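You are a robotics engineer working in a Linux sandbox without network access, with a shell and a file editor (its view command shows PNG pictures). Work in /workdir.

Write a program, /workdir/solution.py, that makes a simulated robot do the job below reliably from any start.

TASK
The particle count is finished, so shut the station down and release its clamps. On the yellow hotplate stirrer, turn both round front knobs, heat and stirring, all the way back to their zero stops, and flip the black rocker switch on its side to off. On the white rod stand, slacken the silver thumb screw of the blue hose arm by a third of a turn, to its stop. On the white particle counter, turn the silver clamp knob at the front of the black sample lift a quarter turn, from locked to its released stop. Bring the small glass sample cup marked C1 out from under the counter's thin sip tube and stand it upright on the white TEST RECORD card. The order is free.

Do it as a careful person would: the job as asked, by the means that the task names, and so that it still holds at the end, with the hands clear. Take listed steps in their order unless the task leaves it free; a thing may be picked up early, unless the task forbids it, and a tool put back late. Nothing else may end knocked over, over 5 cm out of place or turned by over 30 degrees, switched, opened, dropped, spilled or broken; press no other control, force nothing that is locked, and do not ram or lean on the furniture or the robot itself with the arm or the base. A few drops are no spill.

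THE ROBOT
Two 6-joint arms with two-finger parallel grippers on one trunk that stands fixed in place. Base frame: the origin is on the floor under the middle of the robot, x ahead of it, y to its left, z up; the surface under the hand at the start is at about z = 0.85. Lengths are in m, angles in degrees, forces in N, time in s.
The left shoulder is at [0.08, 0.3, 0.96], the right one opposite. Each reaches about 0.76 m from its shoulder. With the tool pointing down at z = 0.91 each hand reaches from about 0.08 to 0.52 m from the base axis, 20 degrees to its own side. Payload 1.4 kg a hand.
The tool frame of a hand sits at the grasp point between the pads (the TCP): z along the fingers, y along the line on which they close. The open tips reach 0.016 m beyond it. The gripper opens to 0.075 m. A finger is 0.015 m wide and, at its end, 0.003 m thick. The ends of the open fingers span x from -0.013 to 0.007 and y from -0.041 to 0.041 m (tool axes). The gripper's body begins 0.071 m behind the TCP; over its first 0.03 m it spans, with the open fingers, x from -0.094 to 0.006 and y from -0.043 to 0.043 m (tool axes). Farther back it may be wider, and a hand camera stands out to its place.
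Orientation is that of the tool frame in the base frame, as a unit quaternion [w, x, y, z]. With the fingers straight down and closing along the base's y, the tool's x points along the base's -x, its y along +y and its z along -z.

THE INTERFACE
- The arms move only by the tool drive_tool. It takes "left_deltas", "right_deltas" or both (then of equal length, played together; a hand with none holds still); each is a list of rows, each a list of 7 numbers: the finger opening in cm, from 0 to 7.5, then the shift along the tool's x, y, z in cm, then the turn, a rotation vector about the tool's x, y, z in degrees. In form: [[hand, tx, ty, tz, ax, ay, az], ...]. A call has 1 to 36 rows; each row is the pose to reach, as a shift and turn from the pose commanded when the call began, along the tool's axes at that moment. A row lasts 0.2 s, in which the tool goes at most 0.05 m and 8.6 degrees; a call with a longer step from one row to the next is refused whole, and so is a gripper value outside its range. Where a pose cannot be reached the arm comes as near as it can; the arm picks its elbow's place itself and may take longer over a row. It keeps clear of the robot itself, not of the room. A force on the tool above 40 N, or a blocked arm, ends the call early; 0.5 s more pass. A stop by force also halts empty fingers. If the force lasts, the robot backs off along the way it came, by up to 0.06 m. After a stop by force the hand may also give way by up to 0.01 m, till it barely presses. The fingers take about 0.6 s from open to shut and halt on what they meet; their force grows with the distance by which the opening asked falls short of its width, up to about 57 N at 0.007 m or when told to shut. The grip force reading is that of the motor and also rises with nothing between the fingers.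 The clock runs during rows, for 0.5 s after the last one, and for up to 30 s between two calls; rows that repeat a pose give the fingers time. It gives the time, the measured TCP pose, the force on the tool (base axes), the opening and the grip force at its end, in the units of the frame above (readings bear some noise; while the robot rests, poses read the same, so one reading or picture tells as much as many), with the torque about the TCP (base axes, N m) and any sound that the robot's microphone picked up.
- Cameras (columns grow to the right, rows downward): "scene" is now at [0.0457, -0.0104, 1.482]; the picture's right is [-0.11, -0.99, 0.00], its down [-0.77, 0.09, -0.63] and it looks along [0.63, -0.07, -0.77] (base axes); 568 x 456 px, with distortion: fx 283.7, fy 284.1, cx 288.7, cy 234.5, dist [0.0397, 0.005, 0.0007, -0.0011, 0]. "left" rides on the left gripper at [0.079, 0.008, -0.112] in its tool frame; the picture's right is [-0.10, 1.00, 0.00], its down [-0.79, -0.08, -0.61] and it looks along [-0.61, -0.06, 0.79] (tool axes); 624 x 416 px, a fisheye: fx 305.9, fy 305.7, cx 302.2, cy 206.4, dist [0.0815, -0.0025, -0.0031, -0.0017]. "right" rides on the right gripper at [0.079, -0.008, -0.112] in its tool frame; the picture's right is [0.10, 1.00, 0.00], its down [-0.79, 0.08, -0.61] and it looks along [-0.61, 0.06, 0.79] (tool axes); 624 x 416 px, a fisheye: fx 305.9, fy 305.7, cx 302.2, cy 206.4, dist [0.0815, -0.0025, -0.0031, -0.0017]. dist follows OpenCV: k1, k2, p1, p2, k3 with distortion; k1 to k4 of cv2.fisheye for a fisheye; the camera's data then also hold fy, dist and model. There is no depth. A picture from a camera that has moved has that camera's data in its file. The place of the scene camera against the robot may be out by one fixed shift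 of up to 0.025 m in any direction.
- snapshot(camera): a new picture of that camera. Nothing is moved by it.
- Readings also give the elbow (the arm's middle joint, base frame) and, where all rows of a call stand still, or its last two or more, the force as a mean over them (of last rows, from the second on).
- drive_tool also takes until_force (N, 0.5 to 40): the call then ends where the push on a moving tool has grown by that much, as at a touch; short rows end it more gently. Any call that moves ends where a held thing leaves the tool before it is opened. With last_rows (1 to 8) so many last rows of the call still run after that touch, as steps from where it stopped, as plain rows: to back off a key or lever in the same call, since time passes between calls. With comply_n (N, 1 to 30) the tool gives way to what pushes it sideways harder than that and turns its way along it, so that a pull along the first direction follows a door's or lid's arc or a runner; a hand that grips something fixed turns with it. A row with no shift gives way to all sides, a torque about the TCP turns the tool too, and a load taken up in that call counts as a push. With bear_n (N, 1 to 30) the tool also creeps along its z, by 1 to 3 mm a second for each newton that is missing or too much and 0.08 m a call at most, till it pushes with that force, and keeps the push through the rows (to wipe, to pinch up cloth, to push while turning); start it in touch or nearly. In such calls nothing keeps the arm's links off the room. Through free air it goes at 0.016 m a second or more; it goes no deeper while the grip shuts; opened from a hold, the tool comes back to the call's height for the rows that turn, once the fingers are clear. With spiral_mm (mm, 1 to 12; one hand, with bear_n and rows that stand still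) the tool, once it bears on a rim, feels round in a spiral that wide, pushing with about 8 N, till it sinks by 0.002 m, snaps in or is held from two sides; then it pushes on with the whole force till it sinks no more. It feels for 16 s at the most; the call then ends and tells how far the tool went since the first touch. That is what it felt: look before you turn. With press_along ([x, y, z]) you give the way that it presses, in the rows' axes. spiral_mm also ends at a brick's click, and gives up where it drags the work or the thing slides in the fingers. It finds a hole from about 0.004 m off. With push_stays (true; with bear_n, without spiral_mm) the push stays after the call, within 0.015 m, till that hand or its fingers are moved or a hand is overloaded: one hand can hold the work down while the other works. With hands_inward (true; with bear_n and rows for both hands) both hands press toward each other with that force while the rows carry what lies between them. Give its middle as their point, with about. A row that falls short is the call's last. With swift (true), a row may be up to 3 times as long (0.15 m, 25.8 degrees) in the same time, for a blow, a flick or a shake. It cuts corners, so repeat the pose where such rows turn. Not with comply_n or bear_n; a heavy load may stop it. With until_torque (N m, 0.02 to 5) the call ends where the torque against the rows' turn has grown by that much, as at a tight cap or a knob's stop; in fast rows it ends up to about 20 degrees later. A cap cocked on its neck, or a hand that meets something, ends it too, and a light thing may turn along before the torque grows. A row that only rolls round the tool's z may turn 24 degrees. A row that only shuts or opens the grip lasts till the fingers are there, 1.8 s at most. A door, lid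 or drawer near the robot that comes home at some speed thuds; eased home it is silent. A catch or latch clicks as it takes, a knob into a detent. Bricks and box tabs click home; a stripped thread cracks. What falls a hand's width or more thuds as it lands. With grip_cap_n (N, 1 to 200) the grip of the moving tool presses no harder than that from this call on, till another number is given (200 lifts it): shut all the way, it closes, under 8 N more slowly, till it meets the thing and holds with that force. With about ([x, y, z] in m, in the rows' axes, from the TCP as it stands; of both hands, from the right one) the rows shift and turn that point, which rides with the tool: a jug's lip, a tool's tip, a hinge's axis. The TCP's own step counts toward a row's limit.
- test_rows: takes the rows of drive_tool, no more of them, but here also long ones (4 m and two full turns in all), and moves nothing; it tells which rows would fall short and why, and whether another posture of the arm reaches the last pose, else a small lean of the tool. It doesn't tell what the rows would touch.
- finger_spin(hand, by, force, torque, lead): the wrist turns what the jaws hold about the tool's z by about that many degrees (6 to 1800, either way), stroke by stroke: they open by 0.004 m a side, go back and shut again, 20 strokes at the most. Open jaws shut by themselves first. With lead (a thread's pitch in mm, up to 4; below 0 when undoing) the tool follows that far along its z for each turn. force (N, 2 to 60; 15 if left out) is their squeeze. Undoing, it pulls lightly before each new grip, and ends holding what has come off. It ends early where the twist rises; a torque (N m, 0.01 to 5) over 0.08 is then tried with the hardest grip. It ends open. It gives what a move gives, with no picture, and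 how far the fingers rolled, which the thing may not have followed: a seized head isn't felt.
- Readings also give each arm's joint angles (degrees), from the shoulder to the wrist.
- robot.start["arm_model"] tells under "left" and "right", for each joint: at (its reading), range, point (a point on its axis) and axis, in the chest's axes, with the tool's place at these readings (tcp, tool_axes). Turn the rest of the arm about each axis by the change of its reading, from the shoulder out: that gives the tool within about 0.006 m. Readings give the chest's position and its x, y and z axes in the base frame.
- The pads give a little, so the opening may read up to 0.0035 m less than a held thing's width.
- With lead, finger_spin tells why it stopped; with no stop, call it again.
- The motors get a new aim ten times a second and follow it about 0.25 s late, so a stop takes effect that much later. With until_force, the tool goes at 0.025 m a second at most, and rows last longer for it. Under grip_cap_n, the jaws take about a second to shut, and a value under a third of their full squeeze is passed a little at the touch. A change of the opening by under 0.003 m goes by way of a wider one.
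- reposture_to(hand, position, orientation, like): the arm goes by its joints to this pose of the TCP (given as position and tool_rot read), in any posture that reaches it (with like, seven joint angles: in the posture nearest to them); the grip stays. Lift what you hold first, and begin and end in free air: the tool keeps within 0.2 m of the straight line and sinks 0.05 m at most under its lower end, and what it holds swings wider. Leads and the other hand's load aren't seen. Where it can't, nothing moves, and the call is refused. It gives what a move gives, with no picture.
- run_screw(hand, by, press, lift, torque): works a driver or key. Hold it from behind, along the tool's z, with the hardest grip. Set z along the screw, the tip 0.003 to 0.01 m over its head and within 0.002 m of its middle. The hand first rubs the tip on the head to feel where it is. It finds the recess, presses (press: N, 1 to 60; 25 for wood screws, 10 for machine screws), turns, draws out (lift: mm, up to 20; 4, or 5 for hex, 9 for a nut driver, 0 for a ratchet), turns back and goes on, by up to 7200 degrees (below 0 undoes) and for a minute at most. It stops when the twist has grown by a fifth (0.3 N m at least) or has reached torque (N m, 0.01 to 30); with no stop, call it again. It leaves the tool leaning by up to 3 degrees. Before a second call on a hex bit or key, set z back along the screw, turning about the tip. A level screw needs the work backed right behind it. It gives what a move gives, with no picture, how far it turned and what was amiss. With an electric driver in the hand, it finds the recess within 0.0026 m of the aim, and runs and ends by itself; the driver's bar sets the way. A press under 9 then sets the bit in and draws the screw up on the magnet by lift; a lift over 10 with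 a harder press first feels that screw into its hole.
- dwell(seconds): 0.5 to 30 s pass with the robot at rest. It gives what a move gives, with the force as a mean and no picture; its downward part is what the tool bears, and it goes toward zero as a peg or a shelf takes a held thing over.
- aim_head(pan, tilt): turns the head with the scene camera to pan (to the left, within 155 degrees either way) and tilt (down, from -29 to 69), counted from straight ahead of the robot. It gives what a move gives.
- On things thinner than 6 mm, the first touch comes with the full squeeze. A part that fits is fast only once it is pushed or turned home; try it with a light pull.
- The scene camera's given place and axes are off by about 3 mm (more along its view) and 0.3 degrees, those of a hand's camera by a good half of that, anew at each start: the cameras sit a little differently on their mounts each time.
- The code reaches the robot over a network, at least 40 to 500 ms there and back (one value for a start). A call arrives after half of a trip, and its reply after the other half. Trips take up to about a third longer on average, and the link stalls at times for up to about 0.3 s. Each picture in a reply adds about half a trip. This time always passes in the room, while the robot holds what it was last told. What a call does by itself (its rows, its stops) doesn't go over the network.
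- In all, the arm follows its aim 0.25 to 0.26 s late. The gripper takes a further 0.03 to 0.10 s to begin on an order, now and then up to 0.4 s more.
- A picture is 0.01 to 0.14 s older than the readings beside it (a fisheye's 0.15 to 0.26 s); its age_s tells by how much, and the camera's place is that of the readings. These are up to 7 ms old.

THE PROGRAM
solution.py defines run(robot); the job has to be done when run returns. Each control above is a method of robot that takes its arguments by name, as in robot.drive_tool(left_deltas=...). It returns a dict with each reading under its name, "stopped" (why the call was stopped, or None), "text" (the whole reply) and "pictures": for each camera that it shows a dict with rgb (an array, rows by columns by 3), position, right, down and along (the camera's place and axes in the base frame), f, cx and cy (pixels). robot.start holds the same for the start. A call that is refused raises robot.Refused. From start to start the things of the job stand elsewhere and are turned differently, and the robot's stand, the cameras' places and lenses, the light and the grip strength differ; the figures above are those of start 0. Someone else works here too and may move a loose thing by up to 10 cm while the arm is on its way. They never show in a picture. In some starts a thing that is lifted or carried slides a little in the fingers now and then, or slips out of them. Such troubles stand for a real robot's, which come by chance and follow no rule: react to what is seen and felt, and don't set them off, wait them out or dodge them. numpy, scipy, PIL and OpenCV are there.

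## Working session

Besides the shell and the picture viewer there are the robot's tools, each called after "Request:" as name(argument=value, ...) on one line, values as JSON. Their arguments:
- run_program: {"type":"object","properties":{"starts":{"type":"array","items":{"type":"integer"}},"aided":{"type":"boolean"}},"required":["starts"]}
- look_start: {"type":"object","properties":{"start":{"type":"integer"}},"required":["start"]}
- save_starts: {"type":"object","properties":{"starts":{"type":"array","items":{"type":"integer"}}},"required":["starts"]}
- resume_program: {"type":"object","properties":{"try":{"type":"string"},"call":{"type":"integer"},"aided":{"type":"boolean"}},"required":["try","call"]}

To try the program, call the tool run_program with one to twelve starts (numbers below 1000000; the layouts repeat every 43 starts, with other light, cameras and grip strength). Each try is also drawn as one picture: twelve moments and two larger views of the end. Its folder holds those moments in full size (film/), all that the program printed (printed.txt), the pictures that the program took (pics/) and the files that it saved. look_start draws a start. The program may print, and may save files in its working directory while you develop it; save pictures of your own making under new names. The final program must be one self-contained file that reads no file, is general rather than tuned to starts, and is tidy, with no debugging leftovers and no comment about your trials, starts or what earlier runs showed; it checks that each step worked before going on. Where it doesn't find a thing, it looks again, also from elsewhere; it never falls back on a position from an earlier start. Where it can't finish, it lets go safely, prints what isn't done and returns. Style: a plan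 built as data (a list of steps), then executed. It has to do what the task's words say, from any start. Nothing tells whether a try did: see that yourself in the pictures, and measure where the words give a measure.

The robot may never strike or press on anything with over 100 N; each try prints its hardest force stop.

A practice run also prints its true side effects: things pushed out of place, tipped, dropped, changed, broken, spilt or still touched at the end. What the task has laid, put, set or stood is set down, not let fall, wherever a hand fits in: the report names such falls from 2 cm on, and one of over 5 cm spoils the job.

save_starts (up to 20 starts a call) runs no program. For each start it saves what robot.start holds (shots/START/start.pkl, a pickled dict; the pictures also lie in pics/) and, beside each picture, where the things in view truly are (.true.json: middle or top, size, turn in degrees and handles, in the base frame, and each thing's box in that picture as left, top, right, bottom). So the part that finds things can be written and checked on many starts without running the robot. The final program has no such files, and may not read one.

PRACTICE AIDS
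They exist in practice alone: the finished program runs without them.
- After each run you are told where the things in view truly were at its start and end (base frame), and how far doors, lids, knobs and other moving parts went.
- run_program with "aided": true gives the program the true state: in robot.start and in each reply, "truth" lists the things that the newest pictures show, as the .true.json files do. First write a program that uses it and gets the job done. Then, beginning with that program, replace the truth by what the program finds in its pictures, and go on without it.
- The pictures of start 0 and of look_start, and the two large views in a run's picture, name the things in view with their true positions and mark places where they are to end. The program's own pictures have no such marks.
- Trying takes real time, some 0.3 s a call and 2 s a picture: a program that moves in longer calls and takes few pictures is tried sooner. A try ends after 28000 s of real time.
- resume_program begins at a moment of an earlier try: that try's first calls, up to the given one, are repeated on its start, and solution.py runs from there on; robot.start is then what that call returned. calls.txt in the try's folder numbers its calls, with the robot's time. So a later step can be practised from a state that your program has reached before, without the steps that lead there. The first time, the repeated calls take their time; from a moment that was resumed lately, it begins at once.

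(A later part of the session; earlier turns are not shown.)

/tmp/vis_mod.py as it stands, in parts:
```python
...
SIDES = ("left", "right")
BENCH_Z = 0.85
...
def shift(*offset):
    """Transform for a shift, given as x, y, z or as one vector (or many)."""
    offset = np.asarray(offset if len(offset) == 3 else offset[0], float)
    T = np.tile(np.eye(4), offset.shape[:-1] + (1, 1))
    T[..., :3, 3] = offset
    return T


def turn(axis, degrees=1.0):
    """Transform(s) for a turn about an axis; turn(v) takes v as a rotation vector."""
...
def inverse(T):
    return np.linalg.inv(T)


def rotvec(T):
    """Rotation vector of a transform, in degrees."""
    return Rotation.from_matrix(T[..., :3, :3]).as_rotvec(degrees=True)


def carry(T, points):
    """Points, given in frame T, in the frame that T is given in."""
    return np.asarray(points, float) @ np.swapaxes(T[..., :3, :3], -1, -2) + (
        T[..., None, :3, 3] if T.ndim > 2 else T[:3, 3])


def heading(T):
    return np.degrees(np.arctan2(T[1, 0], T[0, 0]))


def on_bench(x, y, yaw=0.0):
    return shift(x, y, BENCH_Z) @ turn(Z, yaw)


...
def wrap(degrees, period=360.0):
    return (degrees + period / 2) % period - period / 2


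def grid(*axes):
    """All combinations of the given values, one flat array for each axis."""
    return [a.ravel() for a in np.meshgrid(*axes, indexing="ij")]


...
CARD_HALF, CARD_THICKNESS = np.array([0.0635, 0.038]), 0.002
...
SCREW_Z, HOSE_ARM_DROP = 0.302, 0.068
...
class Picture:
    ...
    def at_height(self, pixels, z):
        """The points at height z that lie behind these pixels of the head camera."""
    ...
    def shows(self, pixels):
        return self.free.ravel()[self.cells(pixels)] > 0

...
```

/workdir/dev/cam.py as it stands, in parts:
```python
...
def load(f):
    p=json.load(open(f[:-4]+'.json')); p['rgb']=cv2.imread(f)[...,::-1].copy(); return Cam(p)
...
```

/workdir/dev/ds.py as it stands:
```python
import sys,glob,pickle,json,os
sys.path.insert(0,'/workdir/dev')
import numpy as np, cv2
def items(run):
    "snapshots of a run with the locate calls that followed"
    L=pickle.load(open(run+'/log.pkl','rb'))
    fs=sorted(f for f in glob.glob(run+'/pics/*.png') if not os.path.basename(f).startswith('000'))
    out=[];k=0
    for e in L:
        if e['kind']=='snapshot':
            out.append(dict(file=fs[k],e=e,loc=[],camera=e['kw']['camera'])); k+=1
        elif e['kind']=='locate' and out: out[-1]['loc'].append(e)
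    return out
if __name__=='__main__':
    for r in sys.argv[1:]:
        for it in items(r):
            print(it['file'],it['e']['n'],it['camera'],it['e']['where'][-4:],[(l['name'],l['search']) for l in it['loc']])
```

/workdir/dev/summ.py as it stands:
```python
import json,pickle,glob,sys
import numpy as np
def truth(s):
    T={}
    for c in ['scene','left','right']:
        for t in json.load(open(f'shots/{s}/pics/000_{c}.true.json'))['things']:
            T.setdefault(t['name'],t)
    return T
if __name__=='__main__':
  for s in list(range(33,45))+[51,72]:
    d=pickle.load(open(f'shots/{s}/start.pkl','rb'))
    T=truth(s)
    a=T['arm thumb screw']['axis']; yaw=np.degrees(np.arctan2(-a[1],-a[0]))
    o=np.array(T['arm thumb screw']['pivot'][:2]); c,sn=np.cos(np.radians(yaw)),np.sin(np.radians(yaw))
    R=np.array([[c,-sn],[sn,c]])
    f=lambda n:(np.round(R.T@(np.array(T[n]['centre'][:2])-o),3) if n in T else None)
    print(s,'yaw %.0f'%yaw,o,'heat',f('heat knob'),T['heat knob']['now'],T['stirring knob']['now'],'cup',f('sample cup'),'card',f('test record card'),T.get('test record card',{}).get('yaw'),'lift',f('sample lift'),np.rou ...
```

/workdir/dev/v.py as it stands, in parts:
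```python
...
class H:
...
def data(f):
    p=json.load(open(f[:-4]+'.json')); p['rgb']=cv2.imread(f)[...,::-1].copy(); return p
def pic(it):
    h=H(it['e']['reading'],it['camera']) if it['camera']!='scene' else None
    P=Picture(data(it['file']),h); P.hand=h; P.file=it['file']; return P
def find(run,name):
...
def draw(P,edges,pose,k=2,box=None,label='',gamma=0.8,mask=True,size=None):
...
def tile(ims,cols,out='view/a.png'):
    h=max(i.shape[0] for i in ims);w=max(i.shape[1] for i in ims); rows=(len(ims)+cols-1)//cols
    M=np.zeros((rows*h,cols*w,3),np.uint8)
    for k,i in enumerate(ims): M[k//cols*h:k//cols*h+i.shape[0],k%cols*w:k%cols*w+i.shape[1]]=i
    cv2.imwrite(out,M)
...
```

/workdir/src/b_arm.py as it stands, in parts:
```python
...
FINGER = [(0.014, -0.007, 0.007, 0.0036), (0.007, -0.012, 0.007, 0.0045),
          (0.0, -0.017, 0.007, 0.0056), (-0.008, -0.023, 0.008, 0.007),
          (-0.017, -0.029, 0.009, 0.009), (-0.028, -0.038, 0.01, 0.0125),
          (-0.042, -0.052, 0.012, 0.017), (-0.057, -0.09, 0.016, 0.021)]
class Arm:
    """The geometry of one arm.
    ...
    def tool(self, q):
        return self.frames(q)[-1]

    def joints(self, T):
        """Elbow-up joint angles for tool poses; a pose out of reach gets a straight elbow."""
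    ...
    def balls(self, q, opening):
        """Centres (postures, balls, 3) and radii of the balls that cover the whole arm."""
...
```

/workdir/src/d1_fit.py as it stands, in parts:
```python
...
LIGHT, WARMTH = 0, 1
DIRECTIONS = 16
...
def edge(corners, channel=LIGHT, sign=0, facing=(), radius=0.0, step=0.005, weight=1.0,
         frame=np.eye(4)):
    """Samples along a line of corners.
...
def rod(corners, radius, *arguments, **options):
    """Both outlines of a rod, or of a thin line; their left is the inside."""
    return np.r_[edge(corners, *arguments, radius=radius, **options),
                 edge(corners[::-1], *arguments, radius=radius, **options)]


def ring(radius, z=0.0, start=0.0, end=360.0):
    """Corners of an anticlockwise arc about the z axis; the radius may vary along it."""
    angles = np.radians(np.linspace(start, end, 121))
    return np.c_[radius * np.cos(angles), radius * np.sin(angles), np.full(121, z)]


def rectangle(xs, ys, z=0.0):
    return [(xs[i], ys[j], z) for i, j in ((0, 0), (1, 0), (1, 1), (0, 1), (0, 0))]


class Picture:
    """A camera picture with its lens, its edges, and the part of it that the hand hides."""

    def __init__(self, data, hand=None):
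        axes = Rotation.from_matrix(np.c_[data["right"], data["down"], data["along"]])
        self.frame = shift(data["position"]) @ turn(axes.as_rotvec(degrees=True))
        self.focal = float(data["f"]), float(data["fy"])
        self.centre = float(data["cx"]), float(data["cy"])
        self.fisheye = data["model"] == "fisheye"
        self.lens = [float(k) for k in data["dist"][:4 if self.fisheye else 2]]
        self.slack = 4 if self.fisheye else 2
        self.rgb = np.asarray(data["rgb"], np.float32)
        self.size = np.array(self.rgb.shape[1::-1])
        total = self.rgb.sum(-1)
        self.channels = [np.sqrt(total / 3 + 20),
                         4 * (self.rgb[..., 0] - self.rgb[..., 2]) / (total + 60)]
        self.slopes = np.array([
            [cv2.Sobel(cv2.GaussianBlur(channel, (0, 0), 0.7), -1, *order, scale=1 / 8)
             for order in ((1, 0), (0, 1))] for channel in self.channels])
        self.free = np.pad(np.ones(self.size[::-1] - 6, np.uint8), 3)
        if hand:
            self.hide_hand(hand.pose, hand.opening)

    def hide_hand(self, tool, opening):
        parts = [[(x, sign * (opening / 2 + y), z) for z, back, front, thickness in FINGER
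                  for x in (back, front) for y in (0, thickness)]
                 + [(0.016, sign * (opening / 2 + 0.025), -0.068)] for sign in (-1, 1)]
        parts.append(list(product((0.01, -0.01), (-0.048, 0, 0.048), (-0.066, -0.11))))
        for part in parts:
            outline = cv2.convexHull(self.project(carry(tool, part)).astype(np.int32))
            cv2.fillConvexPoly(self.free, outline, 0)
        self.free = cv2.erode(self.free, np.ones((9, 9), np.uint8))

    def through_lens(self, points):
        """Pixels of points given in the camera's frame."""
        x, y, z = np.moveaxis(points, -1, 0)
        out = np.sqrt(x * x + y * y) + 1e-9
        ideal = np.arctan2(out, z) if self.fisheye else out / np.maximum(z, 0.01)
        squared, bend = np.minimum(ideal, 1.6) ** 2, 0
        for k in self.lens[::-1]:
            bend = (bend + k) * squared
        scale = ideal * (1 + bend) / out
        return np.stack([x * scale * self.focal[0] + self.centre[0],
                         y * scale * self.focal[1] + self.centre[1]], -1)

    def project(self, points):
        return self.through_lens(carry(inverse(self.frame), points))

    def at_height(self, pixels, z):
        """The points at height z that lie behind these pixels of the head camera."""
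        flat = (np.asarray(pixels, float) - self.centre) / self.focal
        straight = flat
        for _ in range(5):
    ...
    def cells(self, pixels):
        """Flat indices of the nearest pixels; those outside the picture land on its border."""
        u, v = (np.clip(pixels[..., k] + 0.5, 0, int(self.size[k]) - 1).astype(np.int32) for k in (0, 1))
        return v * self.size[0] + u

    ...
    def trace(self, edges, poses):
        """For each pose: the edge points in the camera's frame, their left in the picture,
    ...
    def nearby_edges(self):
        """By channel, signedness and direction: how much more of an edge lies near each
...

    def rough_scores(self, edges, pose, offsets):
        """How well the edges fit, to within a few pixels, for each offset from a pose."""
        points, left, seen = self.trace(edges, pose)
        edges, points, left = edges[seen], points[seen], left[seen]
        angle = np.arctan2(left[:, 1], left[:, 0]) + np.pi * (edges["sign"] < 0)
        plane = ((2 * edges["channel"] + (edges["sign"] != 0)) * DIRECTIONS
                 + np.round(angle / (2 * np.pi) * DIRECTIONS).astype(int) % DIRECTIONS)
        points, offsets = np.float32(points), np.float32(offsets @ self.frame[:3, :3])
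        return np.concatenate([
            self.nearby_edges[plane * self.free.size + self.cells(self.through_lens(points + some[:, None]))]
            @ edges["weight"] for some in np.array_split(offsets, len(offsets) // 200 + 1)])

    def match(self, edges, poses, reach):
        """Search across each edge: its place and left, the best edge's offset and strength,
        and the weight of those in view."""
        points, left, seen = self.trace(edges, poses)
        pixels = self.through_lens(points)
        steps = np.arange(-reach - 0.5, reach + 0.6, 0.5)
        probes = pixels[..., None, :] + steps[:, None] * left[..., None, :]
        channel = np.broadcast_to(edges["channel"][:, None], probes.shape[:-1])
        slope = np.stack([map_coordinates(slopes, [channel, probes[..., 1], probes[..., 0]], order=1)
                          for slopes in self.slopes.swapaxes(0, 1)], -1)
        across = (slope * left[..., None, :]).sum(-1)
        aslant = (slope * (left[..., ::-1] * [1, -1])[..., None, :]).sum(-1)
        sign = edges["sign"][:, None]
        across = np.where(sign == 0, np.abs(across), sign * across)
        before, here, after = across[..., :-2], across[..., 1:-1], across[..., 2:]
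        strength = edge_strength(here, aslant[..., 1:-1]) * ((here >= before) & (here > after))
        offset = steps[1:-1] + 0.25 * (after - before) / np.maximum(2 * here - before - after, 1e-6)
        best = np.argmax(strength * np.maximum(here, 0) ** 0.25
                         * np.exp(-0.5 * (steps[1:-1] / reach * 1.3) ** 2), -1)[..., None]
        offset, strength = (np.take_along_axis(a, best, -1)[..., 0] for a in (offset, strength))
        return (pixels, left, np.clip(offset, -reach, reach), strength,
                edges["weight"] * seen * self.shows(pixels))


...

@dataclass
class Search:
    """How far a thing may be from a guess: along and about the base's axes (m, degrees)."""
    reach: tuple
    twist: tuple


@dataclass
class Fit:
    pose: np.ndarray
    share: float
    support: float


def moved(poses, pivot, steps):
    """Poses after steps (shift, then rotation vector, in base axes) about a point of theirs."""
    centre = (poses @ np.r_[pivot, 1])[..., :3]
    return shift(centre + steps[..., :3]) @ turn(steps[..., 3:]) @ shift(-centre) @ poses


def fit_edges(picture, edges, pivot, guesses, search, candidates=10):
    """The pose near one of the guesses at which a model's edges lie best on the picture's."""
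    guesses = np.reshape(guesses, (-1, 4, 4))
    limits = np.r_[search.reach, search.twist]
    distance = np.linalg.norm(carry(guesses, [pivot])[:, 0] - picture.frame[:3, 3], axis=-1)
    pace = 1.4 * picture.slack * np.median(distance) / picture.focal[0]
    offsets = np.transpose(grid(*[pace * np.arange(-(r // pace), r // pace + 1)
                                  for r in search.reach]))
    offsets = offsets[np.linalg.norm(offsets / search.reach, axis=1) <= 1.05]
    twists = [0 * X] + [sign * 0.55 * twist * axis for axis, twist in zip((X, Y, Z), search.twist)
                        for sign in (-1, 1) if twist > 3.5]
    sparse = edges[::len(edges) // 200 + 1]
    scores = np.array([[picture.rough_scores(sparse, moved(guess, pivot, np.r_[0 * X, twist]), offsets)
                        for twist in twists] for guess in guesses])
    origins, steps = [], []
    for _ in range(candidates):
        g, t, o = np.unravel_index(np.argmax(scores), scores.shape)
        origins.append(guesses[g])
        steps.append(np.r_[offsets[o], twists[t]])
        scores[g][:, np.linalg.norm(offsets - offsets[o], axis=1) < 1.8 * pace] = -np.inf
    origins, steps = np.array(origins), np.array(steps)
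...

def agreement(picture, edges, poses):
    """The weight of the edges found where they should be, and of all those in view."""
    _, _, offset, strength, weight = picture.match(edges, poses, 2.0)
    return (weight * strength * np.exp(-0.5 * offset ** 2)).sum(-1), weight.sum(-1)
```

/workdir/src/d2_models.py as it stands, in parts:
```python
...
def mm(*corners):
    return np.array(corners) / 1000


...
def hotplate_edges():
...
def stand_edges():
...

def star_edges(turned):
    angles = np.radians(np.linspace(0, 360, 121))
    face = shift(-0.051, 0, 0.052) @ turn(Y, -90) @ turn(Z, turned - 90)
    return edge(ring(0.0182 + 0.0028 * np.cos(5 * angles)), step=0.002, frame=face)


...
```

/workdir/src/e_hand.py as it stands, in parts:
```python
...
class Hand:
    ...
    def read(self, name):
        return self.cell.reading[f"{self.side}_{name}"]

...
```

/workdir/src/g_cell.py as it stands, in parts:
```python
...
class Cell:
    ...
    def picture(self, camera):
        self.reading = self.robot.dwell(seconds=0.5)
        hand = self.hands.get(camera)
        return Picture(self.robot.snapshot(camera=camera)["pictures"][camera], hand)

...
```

```bash
cd /workdir && python - <<'E'
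s=open('src/d1_fit.py').read()
a=s.index('class Picture:'); b=s.index('    def through_lens')
s=s[:a]+'''class Picture:
    """A camera picture with its lens and its edges; `free` marks where no arm is in the way.

    `frame` is the camera's pose: first as reported, later as it is believed to be.
    """

    def __init__(self, camera, data):
        axes = Rotation.from_matrix(np.c_[data["right"], data["down"], data["along"]])
        self.camera = camera
        self.frame = self.reported = shift(data["position"]) @ turn(axes.as_rotvec(degrees=True))
        self.focal = float(data["f"]), float(data["fy"])
        self.centre = float(data["cx"]), float(data["cy"])
        self.fisheye = data["model"] == "fisheye"
        self.lens = [float(k) for k in data["dist"][:4 if self.fisheye else 2]]
        self.slack = 4 if self.fisheye else 2
        self.rgb = np.asarray(data["rgb"], np.float32)
        self.size = np.array(self.rgb.shape[1::-1])
        total = self.rgb.sum(-1)
        self.channels = [np.sqrt(total / 3 + 20),
                         4 * (self.rgb[..., 0] - self.rgb[..., 2]) / (total + 60)]
        self.slopes = np.array([
            [cv2.Sobel(cv2.GaussianBlur(channel, (0, 0), 0.7), -1, *order, scale=1 / 8)
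             for order in ((1, 0), (0, 1))] for channel in self.channels])
        self.free = np.pad(np.ones(self.size[::-1] - 6, np.uint8), 3)
        self.joints = self.mount = None

    def ride_on(self, tool, joints, opening):
        """Note the hand that carries the camera, and hide its fingers."""
        self.joints, self.mount = joints, inverse(tool) @ self.frame
        parts = [[(x, sign * (opening / 2 + y), z) for z, back, front, thickness in FINGER
                  for x in (back, front) for y in (0, thickness)]
                 + [(0.016, sign * (opening / 2 + 0.025), -0.068)] for sign in (-1, 1)]
        parts.append(list(product((0.01, -0.01), (-0.048, 0, 0.048), (-0.066, -0.11))))
        for part in parts:
            outline = cv2.convexHull(self.project(carry(tool, part)).astype(np.int32))
            cv2.fillConvexPoly(self.free, outline, 0)
        self.free = cv2.erode(self.free, np.ones((9, 9), np.uint8))

    def hide_balls(self, centres, radii):
        depths = carry(inverse(self.frame), centres)[:, 2]
        for pixel, depth, radius in zip(self.project(centres), depths, radii):
            if depth > 0.1:
                cv2.circle(self.free, tuple(map(int, pixel)), int(self.focal[0] * radius / depth), 0, -1)

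'''+s[b:]
a=s.index('    def rough_scores'); b=s.index('    def match(')
s=s[:a]+'''    def rough_scores(self, edges, pose, pivot, steps):
        """How well the edges fit, to within a few pixels, after each small step from a pose."""
        points, left, seen = self.trace(edges, pose)
        edges, points, left = edges[seen], points[seen], left[seen]
        angle = np.arctan2(left[:, 1], left[:, 0]) + np.pi * (edges["sign"] < 0)
        plane = ((2 * edges["channel"] + (edges["sign"] != 0)) * DIRECTIONS
                 + np.round(angle / (2 * np.pi) * DIRECTIONS).astype(int) % DIRECTIONS)
        axes = self.frame[:3, None, :3]
        levers = points - carry(inverse(self.frame) @ pose, pivot)
        basis = np.float32([points, *(axes + 0 * points), *np.radians(np.cross(axes, levers))])
        return np.concatenate([
            self.nearby_edges[plane * self.free.size + self.cells(self.through_lens(
                np.tensordot(np.float32(np.c_[np.ones(len(some)), some]), basis, 1)))] @ edges["weight"]
            for some in np.array_split(steps, len(steps) // 200 + 1)]) / 100

'''+s[b:]
a=s.index('@dataclass\nclass Search'); b=s.index('def agreement')
s=s[:a]+'''@dataclass
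class Fit:
    """A fitted pose as a step from a guess. `support` is the weight of the edges that were
    found where they should be, and `share` their part of all those in view."""
    guess: np.ndarray
    step: np.ndarray
    covariance: np.ndarray
    share: float
    support: float


def moved(poses, pivot, steps):
    """Poses after steps (shift, then rotation vector, in base axes) about a point of theirs."""
    centre = (poses @ np.r_[pivot, 1])[..., :3]
    return shift(centre + steps[..., :3]) @ turn(steps[..., 3:]) @ shift(-centre) @ poses


def likely_steps(covariance, pace):
    """A grid of the shifts that a covariance allows, each with the turns that may go with it."""
    variances, axes = np.linalg.eigh(covariance[:3, :3])
    reach = 3.2 * np.sqrt(variances) + pace
    shifts = np.transpose(grid(*[pace * np.arange(-(r // pace), r // pace + 1) for r in reach]))
    shifts = shifts[np.linalg.norm(shifts / reach, axis=1) <= 1.05] @ axes.T
    gain = covariance[3:, :3] @ inverse(covariance[:3, :3] + pace ** 2 * np.eye(3))
    variances, axes = np.linalg.eigh(covariance[3:, 3:] - gain @ covariance[:3, 3:])
    twists = [0 * X] + [sign * 1.2 * np.sqrt(variance) * axis for sign in (-1, 1)
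                        for variance, axis in zip(variances, axes.T) if variance > 4]
    return np.concatenate([np.c_[shifts, shifts @ gain.T + twist] for twist in twists])


def fit_edges(picture, edges, pivot, guesses, covariance, candidates=10):
    """The pose near one of the guesses at which a model's edges lie best on the picture's."""
    guesses = np.reshape(guesses, (-1, 4, 4))
    stiffness = inverse(covariance)

    def surprise(steps):
        return np.einsum("ki,ij,kj->k", steps, stiffness, steps)

    distance = np.linalg.norm(carry(guesses, [pivot])[:, 0] - picture.frame[:3, 3], axis=-1)
    pace = 1.4 * picture.slack * np.median(distance) / picture.focal[0]
    tried = likely_steps(covariance, pace)
    sparse = edges[::len(edges) // 200 + 1]
    scores = np.array([picture.rough_scores(sparse, guess, pivot, tried) for guess in guesses])
    scores -= 0.3 * np.log1p(surprise(tried))
    origins, steps = [], []
    for _ in range(candidates):
        g, k = np.unravel_index(np.argmax(scores), scores.shape)
        origins.append(guesses[g])
        steps.append(tried[k])
        scores[g, np.linalg.norm(tried[:, :3] - tried[k, :3], axis=1) < 1.8 * pace] = -np.inf
    origins, steps = np.array([*origins, origins[0]]), np.array([*steps, np.zeros(6)])

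    nudges = np.diag(np.r_[[1e-4] * 3, [0.02] * 3])
    for reach in np.maximum(picture.slack * np.array([2, 1.5, 1.5, 1, 1, 0.75, 0.5, 0.5]), 1.5):
        pixels, left, offset, strength, weight = picture.match(edges, moved(origins, pivot, steps), reach)
        nudged = moved(origins[:, None], pivot, steps[:, None] + nudges)
        change = picture.through_lens(picture.trace(edges, nudged)[0]) - pixels[:, None]
        jacobian = (change * left[:, None]).sum(-1) / nudges.diagonal()[:, None]
        prior = stiffness / np.maximum(surprise(steps) / 16, 1)[:, None, None]
        update = np.zeros_like(steps)
        for _ in range(4):
            miss = offset - np.einsum("kin,ki->kn", jacobian, update)
            trust = 0.3 * weight * strength / (1 + (miss / (0.35 * reach)) ** 2) ** 2 / (reach / 2) ** 2
            weighted = jacobian * trust[:, None]
            information = weighted @ jacobian.transpose(0, 2, 1)
            update = np.linalg.solve(information + prior,
                                     weighted @ offset[..., None] - prior @ steps[..., None])[..., 0]
        steps = steps + update
    support, weight = agreement(picture, edges, moved(origins, pivot, steps))
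    best = np.argmax(support - 0.2 * weight - 8 * np.log1p(surprise(steps) / 16))
    return Fit(origins[best], steps[best], inverse(information[best] + stiffness),
               support[best] / max(weight[best], 1), support[best])


'''+s[b:]
open('src/d1_fit.py','w').write(s)

s=open('src/d2_models.py').read()
a=s.index('def star_edges')
s=s[:a]+'''def stand_outline():
    """The stand as the head camera makes it out."""
    return np.r_[
        stand_edges()[::2],
        rod(mm((10.6, -20, 40), (10.6, -20, 215)), 0.0072, sign=1, step=0.012),
        rod(mm((10.6, -20, 410), (10.6, -20, 600)), 0.0072, sign=1, step=0.012),
        edge(rectangle((-0.0375, 0.2075), (-0.115, 0.035), 0.024), step=0.015)]


def star_edges(turned):
    """The five lobes of the clamp knob, after it has been turned so far anticlockwise."""
    lobes = 0.0172 + 0.0027 * np.cos(5 * np.radians(np.linspace(0, 360, 121)))
    face = shift(-0.0516, 0, 0.052) @ turn(Y, -90) @ turn(Z, turned - 90)
    return edge(ring(lobes), step=0.002, frame=face)


def counter_edges():
    back = ring(0.0128, 0.0235, 0, 90) + (0.0216, 0.1407, 0)
    front = ring(0.0128, 0.0196, 90, 180) + (-0.0366, 0.1407, 0)
    return np.r_[
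        edge([(0.0344, 0.03, 0.0235), *back, (-0.0366, 0.1535, 0.0235)], sign=-1, facing=[Z]),
        edge([*front, (-0.0494, 0.03, 0.0196)], sign=-1, facing=[-X]),
        rod(mm((7.2, 0.4, 36), (7.2, 0.4, 68)), 0.0186, sign=-1, step=0.004),
        edge(ring(0.0179, 0.0704, 250, 110) + (0.0072, 0.0004, 0), sign=-1, facing=[-X], step=0.003),
        rod(mm((5.8, 0.4, 78), (5.8, 0.4, 270)), 0.0131, step=0.01),
        rod(mm((-7.3, 99, 69), (-7.5, 101.9, 115)), 0.0013, sign=1, step=0.006),
        edge(mm((-15.7, 190, 282.4), (-15.7, -35, 282.4)), sign=1, step=0.012),
        edge(mm((-15.7, -40.4, 285), (-15.7, -40.4, 440)), step=0.012),
        edge(rectangle((0.2828, 0.3058), (-0.0282, 0.0207)), WARMTH, 1,
             frame=shift(-0.0157, 0, 0) @ turn(Y, -90))]


def counter_outline():
    """The counter as the head camera makes it out."""
    return np.r_[
        counter_edges(),
        edge(rectangle((-0.0157, 0.385), (-0.0404, 0.196), 0.445), step=0.018),
        edge(mm((-15.7, 196, 285), (-15.7, 196, 440)), step=0.012)]


def cup_edges():
    return np.r_[rod(ring(0.0272, 0.0355), 0.0011, sign=1),
                 rod(ring(0.0263, 0.0021), 0.0015, sign=1, weight=0.7),
                 rod(mm((0, 0, 4), (0, 0, 33)), 0.0284, step=0.003)]


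def card_border():
    return edge(rectangle(*np.outer(CARD_HALF, (-1, 1)), CARD_THICKNESS), step=0.007)


def card_edges():
    lines = [rod(mm((-55, y, 2), (55, y, 2)), 0.0003, sign=-1, step=0.012)
             for y in (8.7, 0.4, -7.9, -16.2, -24.5)]
    letters = [rod(mm((x, 17, 2), (x, 25.5, 2)), 0.0011, sign=-1, step=0.003)
               for x in (-45.3, -39.3, -18.5, -9, 1, 31.3, 41.3)]
    title = rod(mm((-48, 21.1, 2), (48, 21.1, 2)), 0.0045, sign=-1, step=0.006)
    return np.concatenate([card_border(), *lines, *letters, title])


def card_outline():
    """The card as the head camera makes it out: its title is a dark bar."""
    return np.r_[card_border(), rod(mm((-48, 21, 2), (48, 21, 2)), 0.004, sign=-1, step=0.004)]


@dataclass
class Model:
    """The edges of a thing for a hand camera and for the head camera, the point about which
    it is fitted, and the least support that counts as seeing it."""
    near: np.ndarray
    far: np.ndarray
    pivot: tuple
    support: float


MODELS = {
    "hotplate": Model(hotplate_edges(), hotplate_edges(), (0.02, 0, 0.05), 25),
    "stand": Model(stand_edges(), stand_outline(), (-0.015, 0, SCREW_Z), 25),
    "counter": Model(counter_edges(), counter_outline(), (-0.044, 0, 0.052), 25),
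    "cup": Model(cup_edges(), cup_edges(), (0, 0, 0.02), 25),
    "card": Model(card_edges(), card_outline(), (0, 0, 0), 25),
}


'''
open('src/d2_models.py','w').write(s)
E
cat > src/d3_belief.py <<'E'
# ---------------------------------------------------------------- what is believed about robot and things

# Standard deviations (m, degrees). The last six of an arm or of the head are play, which
# changes from picture to picture.
ARM_SPREAD = np.r_[0.008, 0.005, 0.004, [0.4] * 3, 0.5, 0.8, 0.8, 3, 2, 3, [0.0013] * 3, [0.45] * 3]
HEAD_SPREAD = np.r_[[0.012] * 3, [0.4] * 3, [0.002] * 3, [0.15] * 3]
LEAST_SHARE = 0.22


def standing(across, yaw, height=0.001):
    """Standard deviations of the pose of a thing that stands upright."""
    return np.array([across, across, height, 0.15, 0.15, yaw])


class Belief:
    """A Kalman filter over the errors of the arms and of the head, and the poses of the things."""

    def __init__(self):
        self.spreads = {"left": ARM_SPREAD, "right": ARM_SPREAD, "scene": HEAD_SPREAD,
                        **{name: standing(0.012, 3) for name in MODELS}}
        ends = np.cumsum([len(spread) for spread in self.spreads.values()])
        self.part = {name: np.arange(end - len(spread), end)
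                     for (name, spread), end in zip(self.spreads.items(), ends)}
        self.mean = np.zeros(ends[-1])
        self.covariance = np.diag(np.concatenate(list(self.spreads.values())) ** 2)
        self.origin = {}
        self.posture = {}

    def arm(self, side):
        return Arm(side, self.mean[self.part[side]])

    def pose(self, name, mean=None):
        mean = self.mean if mean is None else mean
        return moved(self.origin[name], MODELS[name].pivot, mean[self.part[name]])

    def camera(self, picture, mean):
        errors = mean[self.part[picture.camera]]
        if picture.camera in SIDES:
            return Arm(picture.camera, errors).tool(picture.joints) @ picture.mount
        return moved(picture.reported, 0 * X, errors[:6] + errors[6:])

    def blur(self, indices, spread, keep=1.0):
        self.mean[indices] *= keep
        self.covariance[indices] *= keep
        self.covariance[:, indices] *= keep
        self.covariance[indices, indices] += np.square(spread)

    def put(self, name, pose, spread):
        """Start afresh with a thing, from a guess at its pose."""
        self.origin[name] = pose
        self.blur(self.part[name], spread, keep=0.0)

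    def take_in(self, picture):
        """Allow for the play that has changed since this camera's last picture."""
        keep = 0.0
        if picture.camera in SIDES:
            before = self.posture.get(picture.camera, picture.joints)
            keep = 0.75 * np.exp(-np.linalg.norm(picture.joints - before) / 25)
            self.posture[picture.camera] = picture.joints
        self.blur(self.part[picture.camera][-6:],
                  self.spreads[picture.camera][-6:] * np.sqrt(1 - keep ** 2), keep)
        picture.frame = self.camera(picture, self.mean)

    def apparent_step(self, picture, name, mean):
        """How far from its expected pose a thing would seem to be if `mean` were true, and
        how that changes with the state."""
        pivot, expected = MODELS[name].pivot, self.pose(name)

        def step(state):
            T = picture.frame @ inverse(self.camera(picture, state)) @ self.pose(name, state)
            return np.r_[carry(T, pivot) - carry(expected, pivot), rotvec(T @ inverse(expected))]

        here, slopes = step(mean), np.zeros((6, len(mean)))
        for k in np.r_[self.part[picture.camera], self.part[name]]:
            slopes[:, k] = (step(mean + 1e-5 * np.eye(len(mean))[k]) - here) / 1e-5
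        return here, slopes

    def fit(self, picture, name, edges, guesses=None):
        """Fit a thing within what is unknown about it; None where it is not made out."""
        slopes = self.apparent_step(picture, name, self.mean)[1]
        fit = fit_edges(picture, edges, MODELS[name].pivot, self.pose(name) if guesses is None else guesses,
                        slopes @ self.covariance @ slopes.T)
        return fit if fit.share > LEAST_SHARE and fit.support > MODELS[name].support else None

    def update(self, picture, name, fit):
        mean = self.mean
        for _ in range(3):
            step, slopes = self.apparent_step(picture, name, mean)
            expected = slopes @ self.covariance @ slopes.T
            gain = self.covariance @ slopes.T @ inverse(expected)
            mean = self.mean + gain @ (fit.step - step + slopes @ (mean - self.mean))
        self.covariance -= gain @ (expected - fit.covariance) @ gain.T
        self.covariance = (self.covariance + self.covariance.T) / 2
        self.mean = mean
        picture.frame = self.camera(picture, mean)

    def observe(self, picture, name, edges, doubt=0.0):
        """Learn from a thing in a picture, if it is made out there. `doubt` widens the search."""
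        before = self.covariance.copy()
        for part in (picture.camera, name):
            self.blur(self.part[part], doubt * self.spreads[part])
        fit = self.fit(picture, name, edges)
        if fit:
            self.update(picture, name, fit)
        else:
            self.covariance = before
        return fit

    def search(self, picture, name, edges, guesses, spread):
        """As observe(), for a thing that may be anywhere near any of the guesses."""
        before = self.mean.copy(), self.covariance.copy(), dict(self.origin)
        self.put(name, guesses[len(guesses) // 2], spread)
        fit = self.fit(picture, name, edges, guesses)
        if fit:
            self.put(name, moved(fit.guess, MODELS[name].pivot, fit.step * [1, 1, 0, 0, 0, 1]), 2 * spread)
            fit = self.observe(picture, name, edges)
        if not fit:
            self.mean, self.covariance, self.origin = before
        return fit


E
python - <<'E'
s=open('/workdir/dev/v.py').read()
s=s.replace("P=Picture(data(it['file']),h); P.hand=h","P=Picture(it['camera'],data(it['file']))\n    if h: P.ride_on(h.pose,Arm(h.side).joints(h.pose),h.opening)\n    P.hand=h")
open('/workdir/dev/v.py','w').write(s)
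E
python -c "
import sys; sys.path.insert(0,'dev')
from v import *
print({k:(len(m.near),len(m.far)) for k,m in MODELS.items()})"
```

```text
{'hotplate': (385, 385), 'stand': (219, 225), 'counter': (210, 294), 'cup': (154, 154), 'card': (222, 106)}
```

```bash
cd /workdir && cat > src/d4_read.py <<'E'
# ---------------------------------------------------------------- reading pictures

# For each device: the hues of a striking part, where that part is, and its area in view.
LANDMARKS = {"hotplate": ((38, 68), (0.035, 0, 0.045), 0.022),
             "stand": ((12, 38), (0.025, 0.145, 0.324), 0.0003),
             "counter": ((42, 75), (-0.016, -0.004, 0.294), 0.0006)}


def landmark_guesses(picture, name):
    """For each patch in a head picture that may be a device's landmark: poses for the device."""
    (low, high), point, area = LANDMARKS[name]
    hue, saturation, value = cv2.split(cv2.cvtColor(picture.rgb / 255, cv2.COLOR_RGB2HSV))
    mask = picture.free * ((low < hue) & (hue < high) & (saturation > 0.45) & (value > 0.35))
    _, _, stats, centres = cv2.connectedComponentsWithStats(mask)
    places = picture.at_height(centres[1:], BENCH_Z + point[2])
    depths = carry(inverse(picture.frame), places)[:, 2]
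    misfits = np.abs(np.log(stats[1:, cv2.CC_STAT_AREA] * (depths / picture.focal[0]) ** 2 / area))
    misfits[(depths < 0) | (np.hypot(*places.T[:2]) > 1.2)] = np.inf
    return [shift(places[k]) @ turn(Z, np.degrees(np.arctan2(places[k, 1], places[k, 0]))
                                    + np.arange(-72, 73, 9)) @ shift(-np.array(point))
            for k in np.argsort(misfits)[:3] if misfits[k] < 2]


E
cat > dev/g1.py <<'E'
from v import *
from summ import truth
def places(s):
    T=truth(s); a=T['arm thumb screw']['axis']; yaw=np.degrees(np.arctan2(-a[1],-a[0])); St=on_bench(*T['arm thumb screw']['pivot'][:2],yaw)
    P={'stand':St,'hotplate':St@shift(-0.117,0.157,0)@turn(Z,2.7),'counter':St@shift(-0.085,-0.386,0)}
    if 'sample cup' in T: c=T['sample cup']['centre']; P['cup']=shift(c[0],c[1],0.874)
    if 'test record card' in T: c=T['test record card']; P['card']=on_bench(*c['centre'][:2],c['yaw'])
    return P
def startpic(s):
    d=pickle.load(open(f'shots/{s}/start.pkl','rb')); P=Picture('scene',d['pictures']['scene'])
    for side in SIDES:
        h=H(d,side); c,r=Arm(side).balls(Arm(side).joints(h.pose),0.075); P.hide_balls(c[0],r)
    return P
def err(T,U,p=(0,0,0)): return np.r_[1000*(carry(T,p)-carry(U,p)),wrap(heading(T)-heading(U))].round(0)
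if __name__=='__main__':
    for s in map(int,sys.argv[1:]):
        P=startpic(s); B=Belief(); B.take_in(P); tr=places(s); out='%2d'%s; t=time.time()
        for n in LANDMARKS:
            G=landmark_guesses(P,n); f=None
            for i,g in enumerate(G):
                f=B.search(P,n,MODELS[n].far,g,standing(0.015 if n=='hotplate' else 0.005,4))
                if f: break
            out+=' | %s %s'%(n[:2],('#%d %.2f %3.0f'%(i,f.share,f.support) if f else 'NONE of %d'%len(G)))
        for n in B.origin: out+=' '+str(err(B.pose(n),tr[n]))
        print(out,'%.1fs'%(time.time()-t),flush=True)
E
export OMP_NUM_THREADS=1 OPENBLAS_NUM_THREADS=1; (python dev/g1.py $(seq 0 2 22) > /tmp/o1 & python dev/g1.py $(seq 1 2 23) > /tmp/o2; wait); cat /tmp/o1 /tmp/o2
```

```text
 0 | ho #0 0.45  83 | st #0 0.65 135 | co NONE of 0 [-3.  4.  0. -1.] [-12.   4.  -0.  -1.] 3.4s
 2 | ho #0 0.45  83 | st #0 0.58 127 | co #0 0.52 101 [-9. -6.  0.  0.] [-21.  -0.   0.  -0.] [-8.  0. -1.  0.] 2.0s
 4 | ho #0 0.47 111 | st #0 0.67 149 | co #0 0.53 155 [-2.  8. -0.  0.] [-10.   7.   1.  -0.] [-3. 11. -0.  0.] 2.3s
 6 | ho #0 0.51 102 | st #0 0.69 156 | co #0 0.54 150 [-15.  -4.   1.  -0.] [-22.  -4.   0.   1.] [-14.   3.  -1.  -0.] 2.3s
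 8 | ho #0 0.45  88 | st #0 0.63 102 | co #0 0.49  88 [-19.   7.   0.   0.] [-35.  17.   1.   0.] [-28.  28.  -1.   1.] 2.1s
10 | ho #0 0.44  81 | st #0 0.69 154 | co #0 0.50 118 [-16.  -9.   0.  -1.] [-24.  -7.   1.   1.] [-14.  -4.  -1.   0.] 2.1s
12 | ho #0 0.42  77 | st #0 0.65 142 | co #0 0.48 134 [-15.  -7.   0.   0.] [-25.  -7.   1.  -0.] [-16.  -2.  -1.   0.] 2.0s
14 | ho #0 0.50  93 | st #0 0.64 145 | co #1 0.61 126 [-12.  -7.   0.  -1.] [-21.  -4.   1.   1.] [-9. -2. -1.  1.] 3.1s
16 | ho #0 0.50  93 | st #0 0.62 130 | co #0 0.49 104 [-5. -4.  0. -0.] [-15.  -3.   0.   0.] [-2.  1. -1.  2.] 2.7s
18 | ho #0 0.52  97 | st #0 0.69 156 | co #0 0.50 112 [2. 3. 0. 0.] [-6.  5.  0.  0.] [ 5.  7. -1.  1.] 2.8s
20 | ho #0 0.53 124 | st #0 0.70 157 | co #1 0.54 154 [-6.  3.  0. -0.] [-15.   4.   0.  -0.] [-7.  8. -0. -0.] 3.2s
22 | ho #0 0.46  85 | st #0 0.67 151 | co #0 0.47 103 [-12.   6.   0.   0.] [-21.   8.   1.   0.] [-12.  11.  -1.   0.] 2.1s
 1 | ho #0 0.51  99 | st #0 0.65 147 | co #1 0.46  94 [-15.   5.   0.   1.] [-20.  17.   0.   2.] [-8. 19. -0.  2.] 3.6s
 3 | ho #0 0.50  92 | st #0 0.69 156 | co #0 0.61 113 [-1. -4.  0. -0.] [-12.  -5.   0.  -1.] [-2. -3. -0.  0.] 1.7s
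 5 | ho #0 0.55 107 | st #0 0.68 152 | co #1 0.56 164 [-5.  7.  0. -0.] [-13.   8.   0.   1.] [-3. 11. -1.  0.] 2.3s
 7 | ho #0 0.48  88 | st #0 0.62 134 | co #0 0.48  81 [-13.  -6.   0.   0.] [-22.  -2.   1.  -0.] [-8.  1. -1.  1.] 2.0s
 9 | ho #0 0.55 102 | st #0 0.68 153 | co #0 0.53 105 [-18.   3.   0.   0.] [-25.   4.   1.   1.] [-15.   6.  -1.   1.] 2.5s
11 | ho #0 0.51  94 | st #0 0.69 149 | co #0 0.50 112 [-4. -8.  0.  0.] [-11.  -6.   1.  -0.] [-1. -2. -1.  1.] 2.3s
13 | ho #0 0.48 115 | st #0 0.67 150 | co #1 0.54 143 [-7.  7.  0. -1.] [-15.   8.   0.  -0.] [-10.  13.  -1.  -1.] 2.2s
15 | ho #0 0.56 104 | st #0 0.67 150 | co #0 0.53  92 [-7.  2.  1. -0.] [-14.   5.   0.   1.] [-1. 10. -1.  1.] 2.0s
17 | ho #0 0.51  94 | st #0 0.66 148 | co #0 0.48  80 [ 1.  6.  0. -0.] [-7.  9.  0. -0.] [ 0. 12. -0.  1.] 2.3s
19 | ho #0 0.52 120 | st #0 0.71 159 | co #0 0.63 183 [ -6. -14.   0.  -1.] [-15. -14.   1.   1.] [-7. -9. -1. -0.] 2.9s
21 | ho #0 0.46  85 | st #0 0.67 151 | co #0 0.51 123 [ -6. -13.   0.   0.] [-16. -10.   0.   1.] [-5. -8. -1.  0.] 2.1s
23 | ho #0 0.53  97 | st #0 0.65 146 | co #0 0.51  84 [-12.  -4.   0.  -0.] [-19.  -2.   0.   1.] [-12.   2.  -1.   0.] 2.6s
```

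```bash
cd /workdir && cat > dev/g2.py <<'E'
from g1 import *
ims=[]
for s in (4,19,8):
    P=startpic(s); B=Belief(); B.take_in(P); tr=places(s)
    for n in LANDMARKS:
        for i,g in enumerate(landmark_guesses(P,n)):
            f=B.search(P,n,MODELS[n].far,g,standing(0.015 if n=='hotplate' else 0.005,4))
            if f: break
    print(B.mean[B.part['scene']])
    for n in ('stand','counter'):
        P.pivot=(0.05,0.02,0.22); ims.append(draw(P,MODELS[n].far,B.pose(n),box=110,size=520,mask=False,gamma=1.4))
tile(ims,3)
E
python dev/g2.py
```

```text
[ 0.0007  0.0002  0.0009 -0.1226 -0.1495  0.0114  0.      0.      0.     -0.0172 -0.021   0.0016]
[-0.0026 -0.0004  0.0011  0.0877 -0.0718  0.0022 -0.0001 -0.      0.      0.0123 -0.0101  0.0003]
[-0.0004  0.0001 -0.0042 -0.0268 -0.0232  0.013  -0.      0.     -0.0001 -0.0038 -0.0033  0.0018]
```

View /workdir/view/a.png

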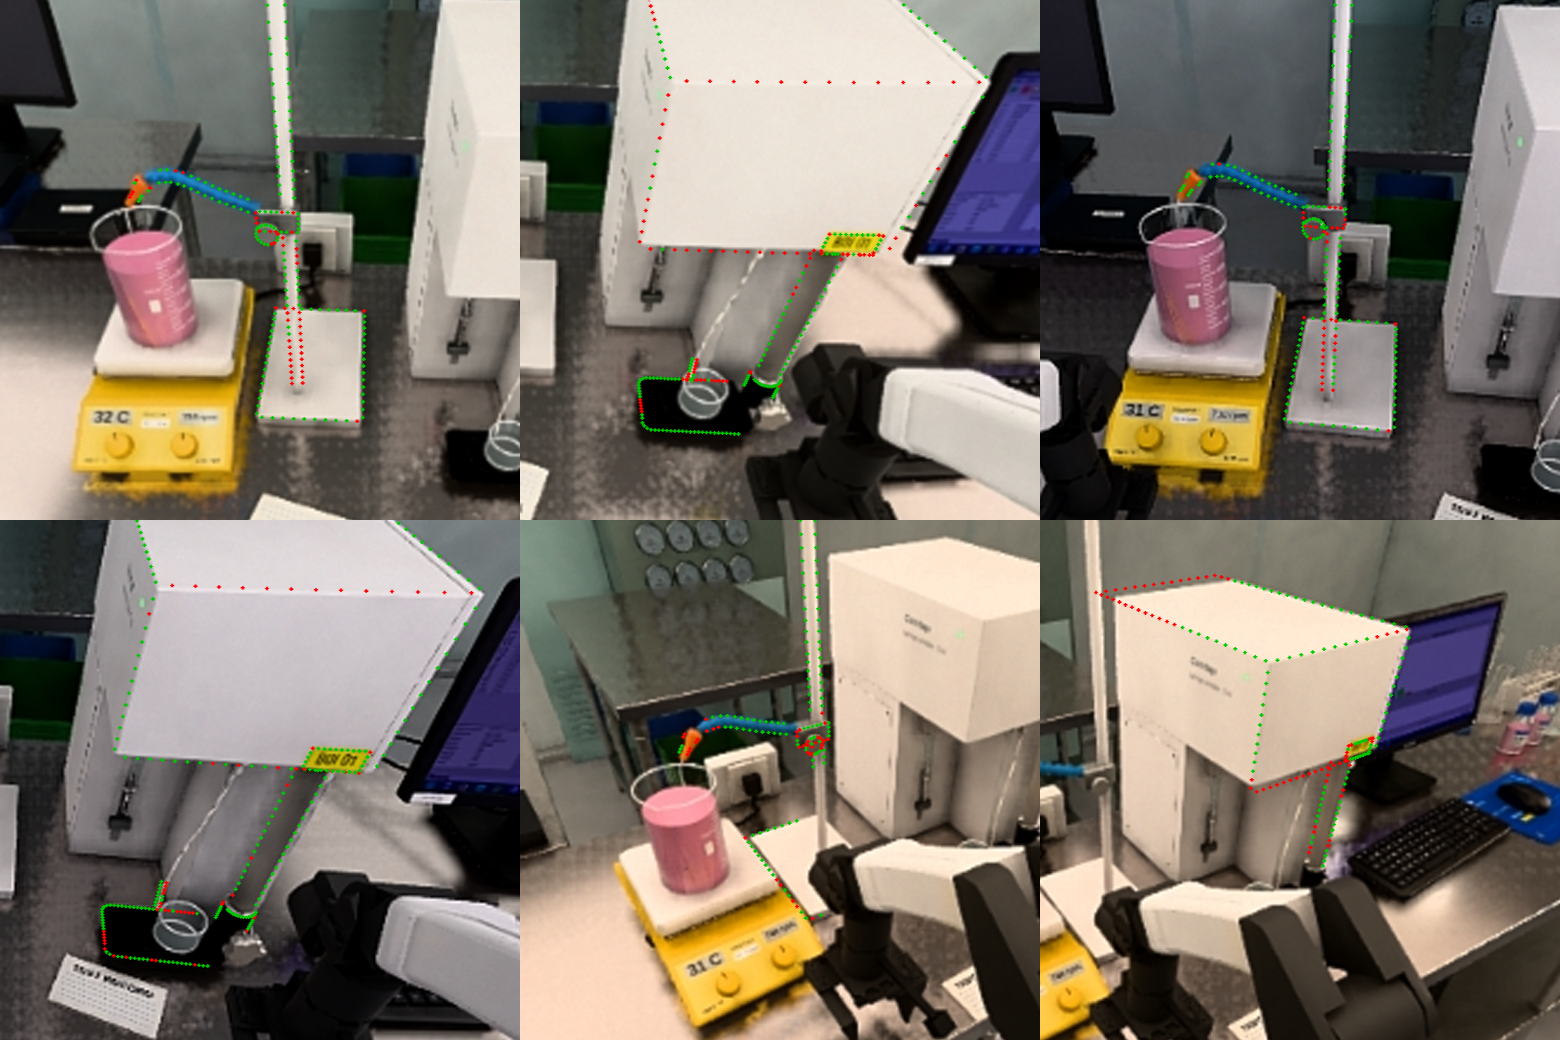

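```bash
cd /workdir && sed -i 's/edge(rectangle((-0.0157, 0.385), (-0.0404, 0.196), 0.445), step=0.018)/edge(rectangle((-0.0157, 0.325), (-0.0404, 0.196), 0.445), step=0.018)/' src/d2_models.py && cat > dev/g3.py <<'E'
from g1 import *
import vis_mod
vis_mod.LEAST_SHARE=0.05
for m in MODELS.values(): m.support=3
ims=[]
for s in map(int,sys.argv[2:]):
    P=startpic(s); B=Belief(); B.take_in(P); tr=places(s); out='%2d'%s
    if 'card' not in tr: continue
    n='hotplate'; f=B.search(P,n,MODELS[n].far,landmark_guesses(P,n)[0],standing(0.015,4))
    t=time.time()
    G=np.array([tr['counter']@shift(-0.14,y,0)@turn(Z,a) for y in (0.05,0.25,0.45) for a in range(0,360,30)])
    E=MODELS['card'].far.copy()
    vis=P.shows(P.project(carry(tr['card'],E['point']))).mean()
    out+=' vis %.2f'%vis
    for sg in (0,1):
        E['sign'][:len(card_border())]=sg
        f=B.search(P,'card',E,G,standing(0.04,8))
        out+=' | %.2f %3.0f %-22s'%(f.share,f.support,err(B.pose('card'),tr['card']))
    print(out,'%.1fs'%(time.time()-t),flush=True)
E
export OMP_NUM_THREADS=1 OPENBLAS_NUM_THREADS=1; (python dev/g3.py a $(seq 0 2 42) > /tmp/o1 & python dev/g3.py b $(seq 1 2 43) > /tmp/o2; wait); cat /tmp/o1 /tmp/o2
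```

```text
 0 vis 1.00 | 0.83  88 [-5.  8. -0.  0.]      | 0.83  88 [-4.  8. -0.  0.]      6.8s
 2 vis 0.99 | 0.77  80 [-10.  -3.  -0.  -0.]  | 0.77  80 [-10.  -3.  -0.  -0.]  3.9s
 4 vis 1.00 | 0.83  88 [-6.  9.  0.  0.]      | 0.83  88 [-7.  9.  0.  0.]      4.1s
 6 vis 1.00 | 0.83  88 [-13.   1.  -0.   0.]  | 0.83  88 [-12.   0.  -0.   0.]  4.0s
 8 vis 0.23 | 0.47  50 [-59. 220.  -0. 177.]  | 0.46  48 [-58. 199.   0. 179.]  2.5s
10 vis 1.00 | 0.75  79 [-13.  -9.  -0.   0.]  | 0.75  79 [-13.  -9.  -0.   0.]  3.0s
12 vis 1.00 | 0.82  87 [-19.  -2.   0.  -0.]  | 0.82  86 [-19.  -2.   0.  -0.]  4.7s
14 vis 1.00 | 0.78  83 [-10.  -6.  -0.   1.]  | 0.79  84 [-9. -6. -0.  1.]      5.4s
16 vis 1.00 | 0.81  85 [-2. -1. -0. -0.]      | 0.81  86 [-1. -2. -0.  0.]      4.5s
18 vis 1.00 | 0.81  85 [ 4.  3. -0. -0.]      | 0.81  85 [ 4.  3. -0. -0.]      3.1s
20 vis 1.00 | 0.82  87 [-6.  5. -0.  0.]      | 0.82  87 [-6.  5. -0.  0.]      3.2s
22 vis 0.79 | 0.49  52 [-158.  207.   -0.   53.] | 0.49  44 [-12.  14.   0.   0.]  4.3s
24 vis 1.00 | 0.78  83 [-11.   6.  -0.   0.]  | 0.78  83 [-10.   6.  -0.   0.]  4.8s
26 vis 1.00 | 0.80  85 [-7. 14. -0.  0.]      | 0.82  87 [-7. 13. -0.  0.]      3.1s
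28 vis 1.00 | 0.81  86 [-2. -6. -0.  0.]      | 0.82  87 [-1. -7. -0.  0.]      3.8s
30 vis 1.00 | 0.83  88 [-2.  7. -0.  0.]      | 0.83  88 [-2.  7. -0.  0.]      3.6s
32 vis 0.96 | 0.77  76 [-12.  11.   0.  -0.]  | 0.77  76 [-12.  12.   0.  -0.]  3.8s
34 vis 1.00 | 0.78  83 [-10.  -1.  -0.   0.]  | 0.78  83 [-9. -1. -0.  0.]      2.6s
36 vis 1.00 | 0.82  87 [ 0.  9. -0.  0.]      | 0.82  87 [ 1.  8. -0.  0.]      2.2s
38 vis 1.00 | 0.81  86 [-14.  -1.  -0.   0.]  | 0.81  86 [-14.  -1.  -0.   0.]  4.3s
40 vis 1.00 | 0.81  85 [-14.   7.  -0.  -0.]  | 0.81  86 [-13.   7.  -0.  -0.]  4.1s
42 vis 1.00 | 0.73  77 [-6.  9. -0. -0.]      | 0.73  78 [-6.  9. -0. -0.]      5.2s
 1 vis 0.00 | 0.58  62 [382.  -4.   0. -70.]  | 0.52  52 [ 40. 206.  -0. -73.]  2.8s
 3 vis 1.00 | 0.84  89 [-4. -4. -0.  0.]      | 0.84  90 [-4. -5. -0.  0.]      3.2s
 5 vis 1.00 | 0.82  87 [-4.  8. -0.  0.]      | 0.82  87 [-3.  8. -0.  0.]      3.7s
 7 vis 1.00 | 0.83  88 [-5. -6. -0.  1.]      | 0.83  88 [-5. -6. -0.  1.]      4.2s
 9 vis 1.00 | 0.82  87 [-15.   5.  -0.   0.]  | 0.82  87 [-14.   4.  -0.   0.]  4.2s
11 vis 1.00 | 0.83  88 [-2. -4. -0.  0.]      | 0.83  89 [-2. -4. -0.  0.]      5.2s
13 vis 1.00 | 0.86  91 [-7. 11. -0. -0.]      | 0.86  92 [-7. 11. -0. -0.]      3.7s
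15 vis 0.94 | 0.78  78 [ 2.  3. -0.  0.]      | 0.79  78 [ 2.  2. -0.  0.]      3.9s
17 vis 1.00 | 0.80  85 [ 3.  7. -0. -0.]      | 0.81  86 [ 4.  7. -0. -0.]      3.1s
19 vis 1.00 | 0.82  87 [ -6. -11.  -0.  -0.]  | 0.82  87 [ -6. -12.  -0.  -0.]  4.1s
21 vis 1.00 | 0.82  87 [ -7. -12.   0.   1.]  | 0.82  87 [ -7. -11.   0.   1.]  2.0s
23 vis 0.96 | 0.80  83 [-11.  -2.  -0.   0.]  | 0.80  83 [-11.  -2.  -0.   0.]  2.8s
25 vis 1.00 | 0.77  82 [-15.  -0.  -0.  -1.]  | 0.78  83 [-14.  -1.  -0.  -1.]  4.6s
27 vis 1.00 | 0.80  84 [-19.   5.  -0.  -0.]  | 0.80  85 [-19.   5.  -0.  -0.]  3.4s
29 vis 1.00 | 0.82  87 [-14.   8.   0.  -0.]  | 0.82  87 [-15.   8.   0.  -0.]  3.8s
31 vis 1.00 | 0.63  66 [-11.  -5.  -0.  -0.]  | 0.62  66 [-10.  -5.  -0.  -0.]  4.0s
33 vis 1.00 | 0.80  85 [-0. -6. -0.  0.]      | 0.80  85 [ 1. -6. -0.  0.]      5.7s
35 vis 1.00 | 0.79  83 [-9.  3. -0. -0.]      | 0.79  83 [-9.  2. -0. -0.]      3.0s
37 vis 0.24 | 0.55  58 [ 233.  330.    0. -166.] | 0.45  36 [-101. -110.    0.    9.] 2.8s
39 vis 1.00 | 0.83  88 [-15.  -6.  -0.   0.]  | 0.83  89 [-15.  -7.  -0.   0.]  5.4s
41 vis 1.00 | 0.79  84 [-14.  -6.  -0.   0.]  | 0.79  84 [-14.  -6.  -0.   0.]  3.0s
43 vis 1.00 | 0.83  88 [-2. -3. -0.  1.]      | 0.83  88 [-1. -3. -0.  1.]      2.6s
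```

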